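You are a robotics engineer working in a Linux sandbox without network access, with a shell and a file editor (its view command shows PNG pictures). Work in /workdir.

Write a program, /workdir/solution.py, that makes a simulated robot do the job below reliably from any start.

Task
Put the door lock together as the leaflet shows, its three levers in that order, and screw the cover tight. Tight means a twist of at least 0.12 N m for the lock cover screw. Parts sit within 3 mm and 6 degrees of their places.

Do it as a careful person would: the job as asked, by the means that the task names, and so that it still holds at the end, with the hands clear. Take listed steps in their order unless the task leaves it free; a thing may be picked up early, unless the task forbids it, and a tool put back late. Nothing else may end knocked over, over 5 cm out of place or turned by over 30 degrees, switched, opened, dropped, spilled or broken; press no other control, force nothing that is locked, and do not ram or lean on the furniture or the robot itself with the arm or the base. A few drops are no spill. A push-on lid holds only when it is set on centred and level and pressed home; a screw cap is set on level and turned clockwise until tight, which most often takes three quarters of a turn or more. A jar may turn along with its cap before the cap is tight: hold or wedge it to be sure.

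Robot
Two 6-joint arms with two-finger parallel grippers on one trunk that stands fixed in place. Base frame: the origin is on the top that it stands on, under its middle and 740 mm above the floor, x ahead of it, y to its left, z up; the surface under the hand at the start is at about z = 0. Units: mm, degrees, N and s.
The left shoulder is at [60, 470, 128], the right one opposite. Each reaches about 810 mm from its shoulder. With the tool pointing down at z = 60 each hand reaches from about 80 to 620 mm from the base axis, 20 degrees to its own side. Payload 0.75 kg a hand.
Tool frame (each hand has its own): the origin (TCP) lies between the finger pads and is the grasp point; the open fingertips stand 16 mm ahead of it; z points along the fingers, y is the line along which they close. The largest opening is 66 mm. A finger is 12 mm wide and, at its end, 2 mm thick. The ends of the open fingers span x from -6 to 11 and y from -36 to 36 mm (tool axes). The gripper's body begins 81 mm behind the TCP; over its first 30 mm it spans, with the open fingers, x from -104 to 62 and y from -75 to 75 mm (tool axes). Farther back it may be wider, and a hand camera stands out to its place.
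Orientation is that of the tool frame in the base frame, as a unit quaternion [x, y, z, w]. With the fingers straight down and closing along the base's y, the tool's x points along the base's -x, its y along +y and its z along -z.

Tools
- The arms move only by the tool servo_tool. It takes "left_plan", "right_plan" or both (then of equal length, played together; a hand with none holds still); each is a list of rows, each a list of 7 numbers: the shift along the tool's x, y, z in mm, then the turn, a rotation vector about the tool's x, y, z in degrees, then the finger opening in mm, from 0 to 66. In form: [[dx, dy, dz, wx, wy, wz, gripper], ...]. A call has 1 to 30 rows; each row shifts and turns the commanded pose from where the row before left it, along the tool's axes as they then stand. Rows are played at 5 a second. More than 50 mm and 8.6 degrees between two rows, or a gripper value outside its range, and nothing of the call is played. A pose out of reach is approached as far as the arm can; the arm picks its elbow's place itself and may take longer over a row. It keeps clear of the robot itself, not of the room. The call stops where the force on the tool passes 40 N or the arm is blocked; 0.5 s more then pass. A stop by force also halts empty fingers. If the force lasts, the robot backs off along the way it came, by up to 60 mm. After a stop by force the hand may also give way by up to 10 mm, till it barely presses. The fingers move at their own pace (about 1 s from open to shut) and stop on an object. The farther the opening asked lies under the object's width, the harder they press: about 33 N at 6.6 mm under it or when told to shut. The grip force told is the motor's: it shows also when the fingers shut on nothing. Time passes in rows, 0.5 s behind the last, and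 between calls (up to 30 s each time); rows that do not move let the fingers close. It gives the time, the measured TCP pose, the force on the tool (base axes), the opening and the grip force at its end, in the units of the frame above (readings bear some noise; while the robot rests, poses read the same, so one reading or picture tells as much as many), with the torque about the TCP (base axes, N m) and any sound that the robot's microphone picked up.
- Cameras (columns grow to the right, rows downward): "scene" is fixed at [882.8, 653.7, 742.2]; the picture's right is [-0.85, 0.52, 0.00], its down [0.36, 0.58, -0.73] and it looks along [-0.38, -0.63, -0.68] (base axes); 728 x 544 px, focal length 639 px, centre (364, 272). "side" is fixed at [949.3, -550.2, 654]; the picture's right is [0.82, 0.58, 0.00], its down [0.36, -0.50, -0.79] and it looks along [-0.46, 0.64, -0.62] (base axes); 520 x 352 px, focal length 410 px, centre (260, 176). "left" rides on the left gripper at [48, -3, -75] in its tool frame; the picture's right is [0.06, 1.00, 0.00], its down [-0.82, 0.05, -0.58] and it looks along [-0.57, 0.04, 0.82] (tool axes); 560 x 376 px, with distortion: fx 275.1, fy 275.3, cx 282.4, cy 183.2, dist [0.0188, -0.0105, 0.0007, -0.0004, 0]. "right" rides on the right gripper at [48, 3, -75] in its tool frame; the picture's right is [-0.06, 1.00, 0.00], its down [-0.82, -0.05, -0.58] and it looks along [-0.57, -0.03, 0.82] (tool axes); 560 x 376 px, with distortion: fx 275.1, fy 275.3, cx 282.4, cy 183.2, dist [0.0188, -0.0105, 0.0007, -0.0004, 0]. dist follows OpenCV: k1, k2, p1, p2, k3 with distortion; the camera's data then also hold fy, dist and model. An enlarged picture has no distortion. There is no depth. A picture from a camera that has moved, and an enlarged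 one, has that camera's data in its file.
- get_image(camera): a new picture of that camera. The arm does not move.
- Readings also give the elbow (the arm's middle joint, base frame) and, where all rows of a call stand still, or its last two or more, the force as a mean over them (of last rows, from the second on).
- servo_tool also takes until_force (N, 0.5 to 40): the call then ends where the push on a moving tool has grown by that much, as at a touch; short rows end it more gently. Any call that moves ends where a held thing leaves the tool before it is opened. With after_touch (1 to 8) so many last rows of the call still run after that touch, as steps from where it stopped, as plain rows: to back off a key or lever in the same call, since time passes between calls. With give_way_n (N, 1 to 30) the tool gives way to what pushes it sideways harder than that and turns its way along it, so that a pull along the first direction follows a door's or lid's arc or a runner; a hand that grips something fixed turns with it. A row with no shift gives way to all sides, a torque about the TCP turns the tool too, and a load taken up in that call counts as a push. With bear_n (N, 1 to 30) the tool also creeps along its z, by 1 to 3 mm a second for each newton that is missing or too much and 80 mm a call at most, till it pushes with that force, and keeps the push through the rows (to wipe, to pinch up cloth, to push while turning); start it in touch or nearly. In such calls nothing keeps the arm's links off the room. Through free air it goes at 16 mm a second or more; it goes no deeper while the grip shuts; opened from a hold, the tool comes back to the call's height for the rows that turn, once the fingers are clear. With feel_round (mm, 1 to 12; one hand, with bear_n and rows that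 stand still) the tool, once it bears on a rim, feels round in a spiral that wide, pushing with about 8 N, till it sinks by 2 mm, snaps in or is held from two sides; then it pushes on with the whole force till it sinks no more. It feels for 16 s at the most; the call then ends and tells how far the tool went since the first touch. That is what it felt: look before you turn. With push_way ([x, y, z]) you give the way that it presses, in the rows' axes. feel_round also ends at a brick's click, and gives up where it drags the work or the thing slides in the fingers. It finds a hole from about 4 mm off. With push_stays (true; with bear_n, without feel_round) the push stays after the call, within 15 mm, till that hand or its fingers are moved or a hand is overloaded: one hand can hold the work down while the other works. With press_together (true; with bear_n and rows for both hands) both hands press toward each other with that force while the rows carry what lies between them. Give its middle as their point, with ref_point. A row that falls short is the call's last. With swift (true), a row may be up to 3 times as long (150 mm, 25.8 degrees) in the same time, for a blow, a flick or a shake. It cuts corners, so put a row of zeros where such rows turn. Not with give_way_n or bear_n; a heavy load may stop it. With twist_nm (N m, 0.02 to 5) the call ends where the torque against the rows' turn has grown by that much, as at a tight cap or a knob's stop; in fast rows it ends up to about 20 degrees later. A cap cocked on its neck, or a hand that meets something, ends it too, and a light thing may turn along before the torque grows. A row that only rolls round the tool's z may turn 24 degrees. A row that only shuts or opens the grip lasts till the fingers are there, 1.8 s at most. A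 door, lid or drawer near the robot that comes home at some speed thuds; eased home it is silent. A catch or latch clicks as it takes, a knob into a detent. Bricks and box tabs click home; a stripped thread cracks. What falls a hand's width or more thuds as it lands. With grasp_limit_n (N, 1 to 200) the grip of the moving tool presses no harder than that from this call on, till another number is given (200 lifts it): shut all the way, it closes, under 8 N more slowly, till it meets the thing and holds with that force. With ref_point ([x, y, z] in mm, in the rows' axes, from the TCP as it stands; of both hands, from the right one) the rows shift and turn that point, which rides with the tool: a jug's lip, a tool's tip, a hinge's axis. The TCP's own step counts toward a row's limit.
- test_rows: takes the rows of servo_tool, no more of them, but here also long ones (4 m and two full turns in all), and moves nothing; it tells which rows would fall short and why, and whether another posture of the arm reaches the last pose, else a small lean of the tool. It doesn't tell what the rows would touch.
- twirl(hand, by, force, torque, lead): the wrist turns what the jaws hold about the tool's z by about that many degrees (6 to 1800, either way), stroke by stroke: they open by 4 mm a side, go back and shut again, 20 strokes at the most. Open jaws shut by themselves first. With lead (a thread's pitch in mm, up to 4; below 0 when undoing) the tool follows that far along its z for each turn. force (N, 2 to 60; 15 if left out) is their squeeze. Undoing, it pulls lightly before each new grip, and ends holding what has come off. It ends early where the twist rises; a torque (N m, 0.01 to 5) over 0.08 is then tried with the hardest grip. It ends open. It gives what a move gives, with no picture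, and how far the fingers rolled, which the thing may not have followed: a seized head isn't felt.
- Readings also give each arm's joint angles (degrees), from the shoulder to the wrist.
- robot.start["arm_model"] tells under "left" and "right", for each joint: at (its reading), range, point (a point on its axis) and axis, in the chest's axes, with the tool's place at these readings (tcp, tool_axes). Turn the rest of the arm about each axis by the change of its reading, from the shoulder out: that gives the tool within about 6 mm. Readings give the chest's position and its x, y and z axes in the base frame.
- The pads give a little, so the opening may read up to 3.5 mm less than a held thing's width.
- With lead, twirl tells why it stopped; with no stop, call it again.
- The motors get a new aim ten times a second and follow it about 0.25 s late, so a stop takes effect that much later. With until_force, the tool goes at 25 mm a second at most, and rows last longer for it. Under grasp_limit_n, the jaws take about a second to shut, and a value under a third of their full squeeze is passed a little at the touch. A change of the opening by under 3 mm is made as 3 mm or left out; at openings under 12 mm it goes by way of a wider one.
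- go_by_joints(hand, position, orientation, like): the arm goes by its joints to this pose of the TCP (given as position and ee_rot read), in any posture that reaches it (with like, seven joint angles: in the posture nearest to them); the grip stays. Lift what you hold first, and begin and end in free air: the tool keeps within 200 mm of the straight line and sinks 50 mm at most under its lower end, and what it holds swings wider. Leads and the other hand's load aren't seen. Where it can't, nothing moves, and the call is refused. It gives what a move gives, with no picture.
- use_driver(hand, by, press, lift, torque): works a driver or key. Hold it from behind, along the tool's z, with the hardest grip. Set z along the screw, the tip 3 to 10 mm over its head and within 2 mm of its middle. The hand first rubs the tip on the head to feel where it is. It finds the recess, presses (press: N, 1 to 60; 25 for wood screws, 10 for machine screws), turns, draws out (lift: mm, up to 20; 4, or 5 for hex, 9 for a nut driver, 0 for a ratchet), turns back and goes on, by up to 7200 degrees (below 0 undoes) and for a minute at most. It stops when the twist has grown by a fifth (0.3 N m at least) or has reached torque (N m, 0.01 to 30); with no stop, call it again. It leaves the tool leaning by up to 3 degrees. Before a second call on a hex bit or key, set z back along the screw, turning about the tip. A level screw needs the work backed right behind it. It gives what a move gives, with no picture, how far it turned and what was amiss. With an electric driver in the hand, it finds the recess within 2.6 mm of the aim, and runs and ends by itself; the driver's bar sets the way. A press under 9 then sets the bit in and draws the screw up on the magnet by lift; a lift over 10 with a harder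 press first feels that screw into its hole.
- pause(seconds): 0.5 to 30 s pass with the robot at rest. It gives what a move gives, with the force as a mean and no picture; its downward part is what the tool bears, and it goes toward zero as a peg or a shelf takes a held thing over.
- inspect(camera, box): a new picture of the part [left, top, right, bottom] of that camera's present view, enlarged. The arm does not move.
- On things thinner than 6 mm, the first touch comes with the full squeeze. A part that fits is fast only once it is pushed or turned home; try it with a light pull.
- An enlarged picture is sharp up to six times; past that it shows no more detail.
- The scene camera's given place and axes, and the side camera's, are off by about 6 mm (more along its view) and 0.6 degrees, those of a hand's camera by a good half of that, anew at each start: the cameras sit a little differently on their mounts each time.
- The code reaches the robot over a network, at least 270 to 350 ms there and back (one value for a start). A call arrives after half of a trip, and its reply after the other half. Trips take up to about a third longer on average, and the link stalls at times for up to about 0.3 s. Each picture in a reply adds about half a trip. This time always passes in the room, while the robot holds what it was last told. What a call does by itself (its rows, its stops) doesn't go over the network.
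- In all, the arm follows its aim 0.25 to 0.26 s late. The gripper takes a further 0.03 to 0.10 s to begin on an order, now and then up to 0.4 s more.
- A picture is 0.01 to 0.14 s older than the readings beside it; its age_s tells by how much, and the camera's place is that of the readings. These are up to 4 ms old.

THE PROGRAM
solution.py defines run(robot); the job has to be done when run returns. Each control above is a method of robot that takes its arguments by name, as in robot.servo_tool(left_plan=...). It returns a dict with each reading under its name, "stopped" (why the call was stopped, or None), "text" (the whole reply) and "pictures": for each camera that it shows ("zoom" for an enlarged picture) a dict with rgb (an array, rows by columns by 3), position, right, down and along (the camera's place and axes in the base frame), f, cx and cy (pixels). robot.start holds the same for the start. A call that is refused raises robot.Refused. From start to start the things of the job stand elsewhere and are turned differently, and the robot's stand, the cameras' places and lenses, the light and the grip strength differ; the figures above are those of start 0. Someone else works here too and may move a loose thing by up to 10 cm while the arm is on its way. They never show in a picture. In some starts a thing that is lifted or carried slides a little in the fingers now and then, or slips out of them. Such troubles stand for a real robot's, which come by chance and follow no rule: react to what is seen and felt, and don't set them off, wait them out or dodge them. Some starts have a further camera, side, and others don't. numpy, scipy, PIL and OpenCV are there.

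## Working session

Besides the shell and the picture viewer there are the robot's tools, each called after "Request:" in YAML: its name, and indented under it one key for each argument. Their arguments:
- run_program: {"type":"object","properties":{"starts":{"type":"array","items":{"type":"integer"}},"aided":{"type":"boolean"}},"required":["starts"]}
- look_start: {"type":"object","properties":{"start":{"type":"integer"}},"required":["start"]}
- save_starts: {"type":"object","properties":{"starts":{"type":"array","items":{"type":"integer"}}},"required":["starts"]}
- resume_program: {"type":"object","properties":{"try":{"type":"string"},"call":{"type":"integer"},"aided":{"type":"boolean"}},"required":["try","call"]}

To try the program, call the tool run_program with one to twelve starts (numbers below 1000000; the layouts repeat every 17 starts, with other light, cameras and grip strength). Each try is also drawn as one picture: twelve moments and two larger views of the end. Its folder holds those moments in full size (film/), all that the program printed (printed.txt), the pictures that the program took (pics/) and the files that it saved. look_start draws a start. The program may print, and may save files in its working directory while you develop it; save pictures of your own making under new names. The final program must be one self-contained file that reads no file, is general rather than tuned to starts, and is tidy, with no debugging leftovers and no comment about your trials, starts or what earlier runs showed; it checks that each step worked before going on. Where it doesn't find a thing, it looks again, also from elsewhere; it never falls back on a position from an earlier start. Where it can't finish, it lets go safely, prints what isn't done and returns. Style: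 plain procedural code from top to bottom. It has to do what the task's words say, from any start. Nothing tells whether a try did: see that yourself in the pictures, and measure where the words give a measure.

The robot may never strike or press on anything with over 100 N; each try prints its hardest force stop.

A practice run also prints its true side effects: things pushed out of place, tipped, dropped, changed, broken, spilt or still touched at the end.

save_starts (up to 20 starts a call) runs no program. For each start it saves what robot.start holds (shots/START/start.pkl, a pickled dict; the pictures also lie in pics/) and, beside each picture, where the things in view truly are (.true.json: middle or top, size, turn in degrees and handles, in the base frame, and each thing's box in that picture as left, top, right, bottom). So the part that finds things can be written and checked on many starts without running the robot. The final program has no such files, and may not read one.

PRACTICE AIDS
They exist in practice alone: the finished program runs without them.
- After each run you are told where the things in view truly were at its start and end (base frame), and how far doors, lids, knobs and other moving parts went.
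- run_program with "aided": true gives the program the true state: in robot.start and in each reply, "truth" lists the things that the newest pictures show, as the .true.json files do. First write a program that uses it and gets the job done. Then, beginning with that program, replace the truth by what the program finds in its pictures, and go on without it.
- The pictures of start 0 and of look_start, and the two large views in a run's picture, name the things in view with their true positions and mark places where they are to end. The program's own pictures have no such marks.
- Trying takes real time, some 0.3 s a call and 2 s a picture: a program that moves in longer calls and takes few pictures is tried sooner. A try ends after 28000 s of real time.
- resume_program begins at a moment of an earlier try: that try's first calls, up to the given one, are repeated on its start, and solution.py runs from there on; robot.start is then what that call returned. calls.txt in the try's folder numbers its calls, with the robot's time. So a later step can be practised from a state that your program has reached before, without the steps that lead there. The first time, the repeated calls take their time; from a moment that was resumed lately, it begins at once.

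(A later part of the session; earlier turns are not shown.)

```bash
cd /workdir; cat src/72_find.py src/75_paths.py src/78_locate.py src/80_grips.py
```

```text
# ---------------------------------------------------------------- finding things

SURE, LIKELY = 0.68, {"leaflet": 0.42, "parts board": 0.36, "tool board": 0.36, "case": 0.45}
HEIGHTS = {"case": 25, "parts board": 9, "tool board": 9, "leaflet": 0}


def lying(name, point, attitude, yaw):
    """A thing in this attitude with its middle over the point."""
    if name in HEIGHTS:
        return shift(*point[:2], 0) @ rz(yaw)
    return shift(*point) @ rz(yaw) @ attitude @ shift(*-MIDDLES[name])


def known_parts(name):
    """The placed models of the things that may be mistaken for this one."""
    return [(MODELS[other], place(other)) for other in things() if other not in FURNITURE[:3] and name not in chain(other)
            and not (closed() and other in PARTS[:8])]


def riders_of(name, T):
    return [(MODELS[other], T @ state[other]) for other in things() if carrier[other] == name]


def spots(name, view, middle, reach):
    """Places within reach of middle that look most like the thing, the best first."""
    if name == "leaflet":
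        return [np.array([middle[0], y, 0]) for y in (0, 80, -80, 160, -160)]
    middle, grain = np.r_[middle[:2], HEIGHTS.get(name, 13)], float(np.clip(SIZES[name] / 20, 1.2, 6))
    flat = flatten(view, middle, reach + SIZES[name], grain, known_parts(name))
    poses = [lying(name, middle, ATTITUDES[name][0][0], yaw) for yaw in range(0, 360, 20 if name in SCREWS else 10)]
    found = sweep(flat, name, poses, reach, 40, False)
    points = [(score, shift(*apply(T, MIDDLES[name])[:2], middle[2])) for score, T in found]
    points = [T[:3, 3] for _, T in distinct(points, 10 if SIZES[name] < 16 else 6, 8 + 0.3 * SIZES[name], 1)]
    higher = [on_plane(view, project(view, point), 50 if closed() else 36) for point in points]
    return [high if name not in HEIGHTS and over("case", high) else low for low, high in zip(points, higher)]


def height_of(name, T):
    """How far a thing at T is above the bench, the furniture or the closed case."""
    grounds = [other for other in FURNITURE[:3] + ["cover"] * closed() if other in state]
    return room(MODELS[name], T, [(MODELS[other], place(other), radius_of(other)) for other in grounds])


def rested(name, T, eye):
    """T slid down the line of sight until the thing rests."""
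    ray = unit(apply(T, MIDDLES[name]) - eye)
    T = shift(*ray * (60 - corners_of(name, T)[:, 2].min()) / ray[2]) @ T
    for _ in range(9):
        T = shift(*ray * height_of(name, T)) @ T
    return T


def rated(name, view, T, spread, prior):
    """Fit a thing from T: its score, pose and information."""
    share, length, T, info = fit_thing(name, T, view, prior, spread, neighbours(name, T), T)
    boundless = dict(view, blinds=[], centre=view["centre"] + 5000, size=view["size"] + 10000)
    full = edge_geometry(MODELS[name], T, boundless, showing(MODELS[name], T, boundless, riders_of(name, T)))[3].sum()
    score = share * (0.4 + 0.6 * painted(name, T, view)) * min(1, 0.3 + length / max(full, 1))
    if SIZES[name] < 16:
        score -= 0.12 * (over("case", T[:3, 3]) and not closed())
        score -= any(apart(MODELS[name], T, *other, 0) < -2.5 for other in known_parts(name))
    return score, T, info


def first_spread(name, resting):
    return np.array((25, 25, 0.2, 0.05, 0.05, 8) if name in FURNITURE else (8, 8, 1 if resting else 4, 15, 15, 15))


def search(name, view, point, attitudes):
    """The best fit of a thing near the point, in any of these attitudes and at any turn."""
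    size, eye = SIZES[name], view["pose"][:3, 3]
    grain, reach = float(np.clip(size / 36, 0.45, 3.5)), min(8 + 0.35 * size, 45)
    flat = flatten(view, point, 1.15 * size + reach, grain, known_parts(name))
    yaws = np.arange(76, 105, 4) if name == "leaflet" else np.arange(0, 360, max(np.degrees(3 * grain / size), 4))
    if name == "case" and closed():
        yaws = yaws[np.abs(wrap(yaws - heading(place(name)[:3, 0]))) < 80]
    poses = [lying(name, point, attitude, yaw) for attitude in attitudes for yaw in yaws]
    loose, firm = (np.diag(1.0 / first_spread(name, resting) ** 2) for resting in (False, True))
    starts = [T if name in HEIGHTS else rested(name, T, eye) for _, T in sweep(flat, name, poses, reach, 14 if name in SCREWS else 6)]
    best = max((rated(name, view, T, 2 * grain, loose) for T in starts), key=lambda item: item[0])
    resting = best if name in HEIGHTS else rated(name, view, rested(name, best[1], eye), grain, firm)
    return resting if resting[0] > best[0] - 0.08 or height_of(name, best[1]) < -2 else best


def find_with(name, camera, middle, reach):
    """Look for a thing around middle with one camera, and enter it if it is there."""
    size, results = SIZES[name], []
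    wide = zoom(camera, np.r_[middle[:2], HEIGHTS.get(name, 13)] + fence(reach, reach, 0), size if name == "leaflet" else size / 2)
    points = [point for point in spots(name, wide, middle, reach)
              if not any(norm(point[:2] - other[:2]) < 12 for other in now["mistaken"].get(name, []))]
    for point in points:
        view = wide if name == "leaflet" else zoom(camera, point, 14 + 1.35 * size)
        results.append((*search(name, view, point, ATTITUDES[name][0]), view, point))
        if results[-1][0] > SURE:
            break
    results.sort(key=lambda item: -item[0])
    for *_, view, point in results[:3]:
        if len(ATTITUDES[name]) > 1 and max(item[0] for item in results) < SURE:
            results.append((*search(name, view, point, ATTITUDES[name][1]), view, point))
    score, T, info, view, _ = max(results, key=lambda item: item[0], default=(0,) * 5)
    if score < LIKELY.get(name, 0.55):
        return False
    enter(name, view, T, info)
    return True


def enter(name, view, T, info):
    """Take a thing to be where a search found it. The brass lever is the same either way up."""
    if name == "brass lever" and T[2, 2] < 0:
        T = T @ shift(0, 0, 3) @ rx(180)
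    believe(name, T, first_spread(name, False))
    accept(name, view, T, info)


def zones_for(name):
    """The middles of the bench's parts, beginning where the thing is expected."""
    if name == "leaflet":
        return [np.array([180, 0, 0])]
    side = 0 if name == "case" else 1 if name in ("tool board", "driver", "cover", *SCREWS) else -1
    zones = np.vstack([dots(475, (-540, -270, 0, 300, 580), 0), dots(250, (-340, 380), 0)])
    return sorted(zones, key=lambda zone: norm(zone[:2] - (475, 280 * side)))


def fixed_cameras():
    return [camera for camera in now["lenses"] if camera not in HANDS]


def find_from_afar(name, zones):
    return any(find_with(name, camera, middle, 190) for middle in zones for camera in fixed_cameras())
# ---------------------------------------------------------------- keeping clear


def load_of(hand):
    return next((name for name in things() if carrier[name] == hand), None)


def surroundings(*left_out):
    """The placed models of everything that does not ride on a hand."""
    return [(MODELS[name], place(name), radius_of(name)) for name in things()
            if name not in left_out and carrier[name] not in HANDS]


def other_hand(hand):
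    return HANDS[hand == "left"]


def partner(hand):
    """The other hand as an obstacle."""
    return [(gripper(66), tip(other_hand(hand)), 220)]


def room(model, T, scene, far=30.0):
    """The gap between a placed model and the bench or anything in the scene."""
    corners = apply(T, model["corners"])
    low, high = corners.min(0), corners.max(0)
    far = min(far, low[2])
    for other, pose, radius in scene:
        if (pose[:3, 3] + radius + max(far, 0) > low).all() and (pose[:3, 3] - radius - max(far, 0) < high).all():
            far = apart(model, T, other, pose, far)
    return far


def arm_room(hand, wrists):
    """The gap between the arm's links and the leaflet, the one thing tall enough to meet them, by the place of the wrist."""
    if "leaflet" not in state:
        return np.full(wrists.shape[:-1], 100.0)
    start, upper = shoulder[hand][:3, 3], norm(UPPER)
    way, span = unit(wrists - start), norm(wrists - start, axis=-1, keepdims=True).clip(60, 590)
    along = (upper ** 2 + span ** 2 - FORE ** 2) / (2 * span)
    elbows = start + along * way + np.sqrt(upper ** 2 - along ** 2) * unit(UP - way * way[..., 2:])
    points = np.concatenate([np.linspace(start, elbows, 12)[4:], np.linspace(elbows, start + span * way, 8)[1:]])
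    local = apply(inv(place("leaflet") @ PAGE), points)
    return norm((np.abs(local) * (1, 0, 0) + local * (0, 1, 1) - (210, 304, 0)).clip(0), axis=-1).min(0) - 40


def brushing(hand, wrists):
    """The cost of an arm that comes close to the leaflet."""
    return ((12 - arm_room(hand, wrists)).clip(0) / 10) ** 2


def strain(hand, T):
    """0 for a pose that the arm holds with ease, rising to 1 at the limits of its reach and joints."""
    q = solve(hand, T) - state[hand][:6]
    margin = np.minimum(q - LIMITS[0], LIMITS[1] - q).min(-1)
    return np.nan_to_num(np.max([0 * margin, (58 - q[..., 2]) / 32, 1 - margin / 12, (32 - q[..., 4]) / 18], axis=0), nan=9)


def raised(q, degrees):
    return q + np.array([0, -1, 0.2, 0, 0.8, 0]) * degrees


def ways_to(hand, T):
    """The knots of ever higher ways to T, in joint readings."""
    start, goal = joints[hand], readings_for(hand, T)
    yield [start, goal]
    for lift in (4, 8, 14, 22, 32):
        yield [start, raised(start, lift), raised(goal, lift), goal]
    with contextlib.suppress(Trouble):
        up, down = (readings_for(hand, shift(0, 0, 70) @ pose) for pose in (tip(hand), T))
        for lift in (0, 14, 32):
            yield [start, up, raised(up, lift), raised(down, lift), down, goal]


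def travel(hand, T, width=None):
    """Go to T by the joints, as high above the things as it takes."""
    scene, load = surroundings() + partner(hand), load_of(hand)
    model = gripper(round(max(width or opening[hand], width_of(hand))))

    def free(q):
        pose = links(hand, q + joint_errors(hand, q))[2]
        least = room(model, pose, scene)
        return np.r_[room(MODELS[load], pose @ state[load], scene, least) if load else least, arm_room(hand, wrist_of(pose)) / 2]

    needed, choices = np.min([free(joints[hand]) - 1, free(readings_for(hand, T)) - 1, (20, 6)], axis=0), []
    for knots in ways_to(hand, T):
        path = [q for a, b in zip(knots, knots[1:]) for q in joint_path(hand, a, b)]
        choices.append(((needed - np.min([free(q) for q in path], axis=0)).clip(0).sum(), path))
        if choices[-1][0] == 0:
            break
    play(hand, min(choices, key=lambda item: item[0])[1], width)


def park(hand):
    now["witnesses"].discard(hand)
    T = shift(330, 560 * np.sign(shoulder[hand][1, 3]), 200) @ DOWN
    if not near(tip(hand), T, 30, 15):
        travel(hand, T)


def make_way_for(hand):
    park(other_hand(hand))


def nearer_hand(point):
    return min(HANDS, key=lambda hand: norm(point[:2] - shoulder[hand][:2, 3]))


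def facing_pose(hand, point, lean, roll, veer=0.0):
    """The hand at the point, leaning outward from its shoulder and rolled about its own axis."""
    return shift(*point) @ rz(heading(point - shoulder[hand][:3, 3]) + veer) @ ry(-lean) @ rz(roll) @ DOWN


def lookout(hand, point, distance, lean=0):
    """A free pose from which the hand's camera sees the point between the open fingers, from about that far and that lean."""
    mount, poses, costs = state[hand + " camera"], [], []
    for farther, leant, (roll, veer) in itertools.product((0, 30, 70, 120), range(0, 50, 8),
                                                          ((0, 0), (-40, 0), (40, 0), (180, 0), (0, -25), (0, 25))):
        sight = apply(shift(*mount[:3, 3]) @ ry(-20), (0, 0, distance + farther))
        poses.append(facing_pose(hand, point, leant, roll, veer) @ shift(*-sight))
        costs.append(abs(leant - lean) / 30 + farther / 40 + (abs(roll) + abs(veer)) / 60)
    poses, scene, marks = np.array(poses), surroundings(), point + np.vstack([dots((-8, 8), (-8, 8), 0), (0, 0, 15)])
    hard, eyes = strain(hand, poses), np.repeat((poses @ mount)[:, :3, 3], len(marks), axis=0)
    screens = [(silhouette(20, False), tip(other_hand(hand)))]
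    screens += [(model, T) for model, T, radius in scene if radius > 70 and depth_in(model["solids"], apply(inv(T), point)) < 0]
    covered = [hidden(model, apply(inv(T), np.tile(marks, (len(poses), 1))), apply(inv(T), eyes), 2) for model, T in screens]
    costs = costs + hard + brushing(hand, wrist_of(poses)) + 3 * np.any(covered, axis=0).reshape(len(poses), -1).mean(1)
    for k in np.argsort(costs):
        if hard[k] < 0.8 and room(gripper(66), poses[k], scene) >= 24 and room(gripper(66), poses[k], partner(hand), 60) >= 60:
            return poses[k]
    raise Trouble("the %s hand finds no place to look from" % hand)


def call_witness(hand, point):
    """Have the other hand's camera watch from the side what this hand does at the point."""
    other = other_hand(hand)
    try:
        T = lookout(other, point, 320, 40)
    except Trouble:
        return park(other)
    if not near(tip(other), T, 25, 10):
        travel(other, T, 66)
    now["witnesses"].add(other)
# ---------------------------------------------------------------- looking until a thing is found


def look_over(point, distance=230, lean=0, hand=None):
    """Bring a hand's camera, the nearer one's if none is named, over a point."""
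    hand = hand or nearer_hand(point)
    make_way_for(hand)
    travel(hand, lookout(hand, point, distance, lean), None if load_of(hand) else 66)
    return hand


def look_at_furniture(camera, point, reach):
    """See anew the boards and the case, which slide easily, where they come within reach of a point."""
    for name in FURNITURE[:3]:
        if name in state and depth_in(MODELS[name]["solids"][:1], apply(inv(place(name)), (*point[:2], 5))) > -reach:
            any(look_at(camera, name, LIKELY[name], adrift(name, *astray)) for astray in ((4, 2), (25, 8)))


def find_in_seat(name, camera, point):
    """Whether a thing that was lost near its seat is in it, or lies askew in it."""
    base = BASES.get(name)
    if base not in state or norm((place(base) @ SEATS[name])[:2, 3] - point[:2]) > 40:
        return False
    for sunk in (0, 2.4, 4.8) if name in SCREWS else (0,):
        believe(name, shift(0, 0, -sunk) @ SEATS[name], (1, 1, 1, 3, 3, 3), on=base)
        view = look_at(camera, name, 0.45 if name == "driver" else 0.6)
        if view and (name not in LEVERS or painted(name, place(name), view) > 0.62) and (judge(name) or name in PLAY):
            return True
    forget(name)
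    return False


def find_from_close_by(name, point, reach, lean=0):
    try:
        hand = look_over(np.r_[point[:2], 15], 330 if name in FURNITURE else 230, lean)
    except Trouble:
        return False
    if name not in FURNITURE:
        look_at_furniture(hand, point, 60)
    return find_in_seat(name, hand, point) or find_with(name, hand, point, reach)


def comb(name, zones):
    return any(find_from_close_by(name, zone + (x, y, 0), 110) for zone in zones for x in (-70, 80) for y in (-85, 85))


def locate(name):
    """Find a thing that is unknown or was missed: around its last place, then all over the bench, from afar and from close by."""
    if name in state and name not in now["missed"]:
        return
    last, zones = now["missed"].pop(name, None), zones_for(name)
    if name not in FURNITURE:
        forget(name)
    if last is not None:
        if any(find_from_close_by(name, last, 125, lean) for lean in (0, 40)):
            return
        now["mistaken"].setdefault(name, []).append(last)
    for hand in HANDS:
        park(hand)
    if not find_from_afar(name, zones if last is None else [last] + zones) and not comb(name, zones):
        now["missed"][name], now["mistaken"][name] = zones[0] if last is None else last, []
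        raise Trouble("the %s is nowhere to be seen" % name)


def examine(hand, name):
    """See a thing from close by and, unless it is in its seat, whether it rather lies another way up or round."""
    view = insist(hand, name, 0.45, adrift(name, 5, 4))
    if judge(name):
        return
    T, middle, firm = place(name), shift(*MIDDLES[name]), np.diag(1.0 / first_spread(name, True) ** 2)
    twins = [T @ middle @ flip(180) @ inv(middle) for flip in (rx, ry, rz)]
    twins = [shift(0, 0, corners_of(name)[:, 2].min() - corners_of(name, twin)[:, 2].min()) @ twin for twin in twins]
    score, rivals = rated(name, view, T, 0.3, firm)[0], [rated(name, view, twin, 1.5, firm) for twin in twins]
    if score < 0.72:
        rivals += [search(name, view, apply(T, MIDDLES[name]), attitudes) for attitudes in ATTITUDES[name]]
    best = max(rivals, key=lambda item: item[0])
    if best[0] > max(score + 0.03, 0.55):
        enter(name, view, *best[1:])


def face_leaflet(hand):
    """Look for the leaflet, which no arm may pass before it is known, with a hand's camera turned toward the robot."""
    travel(hand, shift(400, 200 * np.sign(shoulder[hand][1, 3]), 200) @ rz(180) @ DOWN)
    found = find_with("leaflet", hand, zones_for("leaflet")[0], 190)
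    park(hand)
    return found


def survey():
    """Calibrate the hands' cameras and learn where everything lies; what stays hidden is sought again when its turn comes."""
    for hand in HANDS:
        park(hand)
        calibrate_fingers(hand)
    for name in FURNITURE:
        if name not in state:
            find_from_afar(name, zones_for(name))
    if "leaflet" not in state:
        any(map(face_leaflet, HANDS))
    locate("tool board")
    believe("driver", SEATS["driver"], (1, 1, 1, 3, 3, 3), on="tool board")
    now["home"].add("driver")
    loose = ["cover", *LEVERS[::-1], "dead bolt", "latch", "follower", "spring", *SCREWS]
    for name in loose:
        if name not in state:
            find_from_afar(name, zones_for(name)[:2])
    locate("case")
    for hand, board in (("right", "parts board"), ("left", "tool board")):
        # A whole, clear view of the case tells by how much the arm's joints read wrong.
        any(look_at(look_over(place("case")[:3, 3] + 20 * UP, 250, lean, hand), "case", 0.48) for lean in (0, 25, 45))
        locate(board)
        look_at(look_over(place(board)[:3, 3] + 20 * UP), board, 0.36)
    for name in loose:
        if name in SCREWS and name in state and not look_at(look_over(place(name)[:3, 3]), name, 0.55, adrift(name, 3, 10)):
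            forget(name)
        if name not in state:
            comb(name, zones_for(name)[:2])
    return True
# ---------------------------------------------------------------- ways to hold a thing, and its seat in the case


def pinches(points, spins, width, depths, leans=range(-50, 51, 10), cost=0.0):
    """Rows of (pose of the fingertips on the thing, its width there, cost); a deep grip is better than a shallow one."""
    return [(shift(*point) @ spin @ ry(lean) @ rz(flip) @ DOWN @ shift(0, 0, depth), width, cost + (max(depths) - depth) / 6)
            for point, spin, lean, flip, depth in itertools.product(points, spins, leans, (0, 180), depths)]


def around(axis, step=15):
    return [axis(a) for a in range(0, 360, step)]


ROUND = range(-180, 180, 10)
GRIPS = {
    "latch": pinches(dots((-12, -4, 6), 0, 4.6), around(rx, 180), 8.1, (-0.5, 1, 2.5), ROUND)
    + pinches(dots((-12, -4, 6), 0, 4.6), [rx(90), rx(-90)], 9.3, (0.5, 2)),
    "follower": pinches([(0, 0, 12)], around(rz), 16.1, (0, 2, 4))
    + pinches([(0, 0, 7.8)], [rz(90)], 32, (1.5, 3), ROUND, 1.0) + pinches([(0, 0, 3)], [rx(180)], 14.1, (1.5,), cost=0.5)
    + pinches([(0, 0, 10.9)], [T @ ry(a) @ shift(-4.5, 0, 0) for T in around(rz) for a in (45, 55, 65, 80)], 16.1, (0.5,), [0], 1.0),
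    "spring": pinches([(0, 0, 0)], around(rx, 10), 9.8, (1, 2.2)),
    "dead bolt": pinches(dots((-36, -33), 0, 9), [rx(0)], 21.8, (0, 1.5)) + pinches([(-52, 0, 7)], [rx(0)], 21.8, (0, 3), cost=0.8)
    + pinches([(-38, 0, 6.2)], around(rx, 180), 21.8, (0, 3), ROUND, 0.6) + pinches([(-38, 0, 6.2)], [rx(90), rx(-90)], 12.5, (0, 4)),
    **dict.fromkeys(LEVERS, [grip for x, cost in ((-17, 0), (-21, 0.2), (-4, 2)) for depths, more in (((2.5, 3.5), 0), ((0.2, 1.1), 1.5))
                             for grip in pinches([(x, 0, 1.5)], around(rx, 180), 20.2, depths, ROUND, cost + more)]
                    + pinches([(5, 0, 1.5)], [rx(90), rx(-90)], 3, (0, 3))),
    "cover": pinches([(2, 2, 9)], around(rz), 22.2, (0, 2, 4)),
    **dict.fromkeys(SCREWS, pinches([(0, 0, 11.8)], around(rz, 10), 9, (0.7, 1.7, 2.7), range(0, 121, 8))
                    + pinches([(0, 0, 4.3)], around(rz, 10), 4.7, (1.3,), (64, 76, 88, 100, 125, 140, 155), 0.5)
                    + pinches([(0, 0, 7)], [T @ rx(-76) for T in around(rz, 10)], 15, (2.4,), (-15, 0, 15), 1.0)),
    "driver": [(T @ shift(TIP[0, 3], 0, 0), *rest) for T, *rest in pinches([(0, 0, 72)], around(rz, 180), 32.2, (8,), [0])]
    + pinches([(0, 0, 72)], around(rz), 33.3, (4,), range(20, 91, 10), 1.0),
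    "case": pinches(dots((-58, -30, 0, 30, 58), (-45.5, 45.5), 40), [rz(0)], 3, (4, 7), range(-40, 41, 10))
    + pinches(dots(71.5, (-30, 0, 30), 40), [rz(90)], 3, (4, 7), range(-40, 41, 10))}
GRIPS = {name: tuple(map(np.array, zip(*rows))) for name, rows in GRIPS.items()}

# The driver works when held from behind, and may lean by a few degrees.
FROM_BEHIND = np.where(np.arange(len(GRIPS["driver"][0])) < 4, 0, np.inf)
HAFT, TILT = GRIPS["driver"][0][0], 5.0

PARTS = ["latch", "follower", "spring", "dead bolt", *LEVERS, "cover", *SCREWS]
SEATS = {"latch": shift(-32.8, 27, FLOOR + 0.7), "follower": shift(2, 2, FLOOR) @ rz(45.5), "spring": shift(36.7, 27.1, FLOOR + 4.9),
         "dead bolt": shift(-26, -26, FLOOR), **{name: shift(-5, -26, FLOOR + 3 + 3 * k) for k, name in enumerate(LEVERS)},
         "cover": shift(0, 0, WALL + 0.2), **{name: shift(x, y, 41) for name, (x, y) in zip(SCREWS, SCREW_HOLES)},
         "driver": shift(60, 75, 9.5) @ rz(104)}
BASES = {**dict.fromkeys(PARTS, "case"), "driver": "tool board"}
ALIKE = {"follower": around(rz, 180), "spring": [a @ b for a in around(rz, 180) for b in around(rx, 10)],
         **dict.fromkeys(SCREWS + ["driver"], around(rz, 10))}
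# The ways in which a part can shift in its seat.
PLAY = {**dict.fromkeys(["latch", "dead bolt"], [shift(x, 0, 0) for x in (-2, 0, 3)]), "follower": [rz(a) for a in (-8, 0, 10)],
        "spring": [np.eye(4), shift(0, 0, 5) @ ry(24), shift(0, 0, 5) @ ry(-24)],
        **dict.fromkeys(LEVERS, [shift(25, 0, 0) @ rz(a) @ shift(-25, 0, 0) for a in (-3.5, 0, 3.5)])}
# How high above its seat a part may be let go, and by how much it may be rolled on its way in.
DROPS = {"spring": (2.5, 3.5, 4.5), "dead bolt": (0, 1.5, 3, 4.5), **dict(zip(LEVERS, ((5, 6.5, 8), (2, 3.5, 5), (2, 3, 4))))}
ROLLS = {"latch": (0, -4, 4), "dead bolt": (0, -4, 4), **dict.fromkeys(LEVERS, (0, -5, 5))}


def rough_grips(name):
    """Level pinches across a thing just as it lies, for when none of its proper grips can be had."""
    T, rows = place(name), []
    skin, middle = apply(T, MODELS[name]["skin"]), apply(T, GRIPS[name][0][:, :3, 3].mean(0))
    for yaw, aside, height in itertools.product(range(0, 180, 15), (0, -3, 3), (0.8, 3, 6, 9, 12)):
        base = shift(*middle[:2], skin[:, 2].min() + height) @ rz(yaw) @ shift(aside, 0, 0)
        x, y, z = apply(inv(base), skin).T
        held = (np.abs(x) < 7) & (z > 0)
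        across = y[held]
        if len(across) and np.ptp(across) < 45 and z[held].max() > min(height, 4):
            spins = [inv(T) @ base @ shift(0, (across.min() + across.max()) / 2, 0) @ ry(lean) @ shift(0, 0, abs(lean) / 12)
                     for lean in (0, -15, 15, -30, 30)]
            rows += pinches([(0, 0, 0)], spins, np.ptp(across), (0,), [0], np.ptp(across) / 4 + abs(aside) / 4 + height / 4)
    return tuple(map(np.array, zip(*rows)))


def slant(T):
    """The cost of a hand that leans, above all sideways or with its camera low."""
    lean, side = np.degrees(np.arccos((-T[..., 2, 2]).clip(-1, 1))), np.degrees(np.arcsin(np.abs(T[..., 2, 1]).clip(0, 1)))
    return np.where(lean < 58, (lean / 40) ** 3 + np.minimum((side / 7) ** 2, side / 12) + T[..., 2, 0].clip(None, 0) ** 2, np.inf)


def relief(points):
    """The height of what stands on the bench around these points, the case and the leaflet apart."""
    heights = np.zeros((400, 250), np.uint8)
    bodies = [apply(place(name), body) for name in things() if not set(chain(name)) & {"case", "leaflet", *HANDS}
              for body in MODELS[name]["bodies"]]
    for body in sorted(bodies, key=lambda body: body[:, 2].max()):
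        cv2.fillConvexPoly(heights, cv2.convexHull((body[:, :2] / 4 + (0, 200)).round().astype(np.int32)), body[:, 2].max())
    cells = np.nan_to_num(points[..., :2] / 4 + (0, 200)).round().astype(int).clip(0, (249, 399))
    return cv2.dilate(heights, np.ones((7, 7)))[cells[..., 1], cells[..., 0]]


def body_room(T):
    """The gap between the corners of the gripper's body and the bench, the leaflet or the things that stand about."""
    points = np.vstack([BODY, fence(83, 75, -97) - (25, 0, 0)]) @ np.swapaxes(T[..., :3, :3], -1, -2) + T[..., None, :3, 3]
    gaps = points[..., 2] - (relief(points) - 10.0).clip(0)
    if "leaflet" in state:
        gaps = np.minimum(gaps, -depth_in(MODELS["leaflet"]["solids"], apply(inv(place("leaflet")), points)))
    return gaps.min(-1)


def effort(hand, T):
    """The cost of holding the hand at T, or at each pose of a stack."""
    hard = strain(hand, T)
    return np.where((hard < 0.85) & (body_room(T) > 12), 4 * hard ** 2, np.inf) + slant(T) + brushing(hand, wrist_of(T))


def seatings(name):
    """The poses, in its base's frame, in which a thing may be brought to its seat."""
    return np.array([SEATS[name] @ rx(roll) @ alike for roll in ROLLS.get(name, [0]) for alike in ALIKE.get(name, [np.eye(4)])])


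def around_seat(name):
    """A thing's base with the parts that go in before it, in the base's frame."""
    before = PARTS[:PARTS.index(name)] if name in PARTS else []
    return [(MODELS[other], SEATS.get(other, np.eye(4)), radius_of(other)) for other in [BASES[name]] + before]


def drop_for(name, seating, grip, width):
    """How high above its seat a part in this grip is best let go, and the cost of the fingers' want of room there."""
    scene, choices = around_seat(name), []
    for drop in DROPS.get(name, [0]):
        free = room(gripper(round(width + 1.5)), shift(0, 0, drop) @ seating @ grip, scene, 2.5)
        choices.append((tightness(free) + drop / 8, drop))
        if free >= 2.5:
            break
    return min(choices)


def tightness(free, wanted=2.5):
    return np.inf if free < 0.1 else max(wanted - free, 0) ** 2 / 4


@functools.cache
def seatable(name):
    """Rows of (grip, pose of the fingertips in the base's frame, cost) that bring a thing to its seat."""
    poses, widths, _ = GRIPS[name]
    known, out = {}, []
    for seating in seatings(name):
        tips = seating @ poses
        for k in np.flatnonzero((tips[:, 2, 2] < -0.55) & (np.abs(tips[:, 2, 1]) < 0.088)):
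            key = tuple(tips[k].round(1).flat)
            if key not in known:
                cost, drop = drop_for(name, seating, poses[k], widths[k]) if fits_between(name, poses[k], widths[k]) else (np.inf, 0)
                known[key] = shift(0, 0, drop) @ tips[k], cost
            if known[key][1] < np.inf:
                out.append((k, *known[key]))
    return tuple(map(np.array, zip(*out)))


def fits_between(name, pose, width):
    """Whether the fingers touch the thing only where they are meant to."""
    return name == "spring" or apart(fingers(round(width + 1, 1)), pose, MODELS[name], np.eye(4), 1) > 0
```

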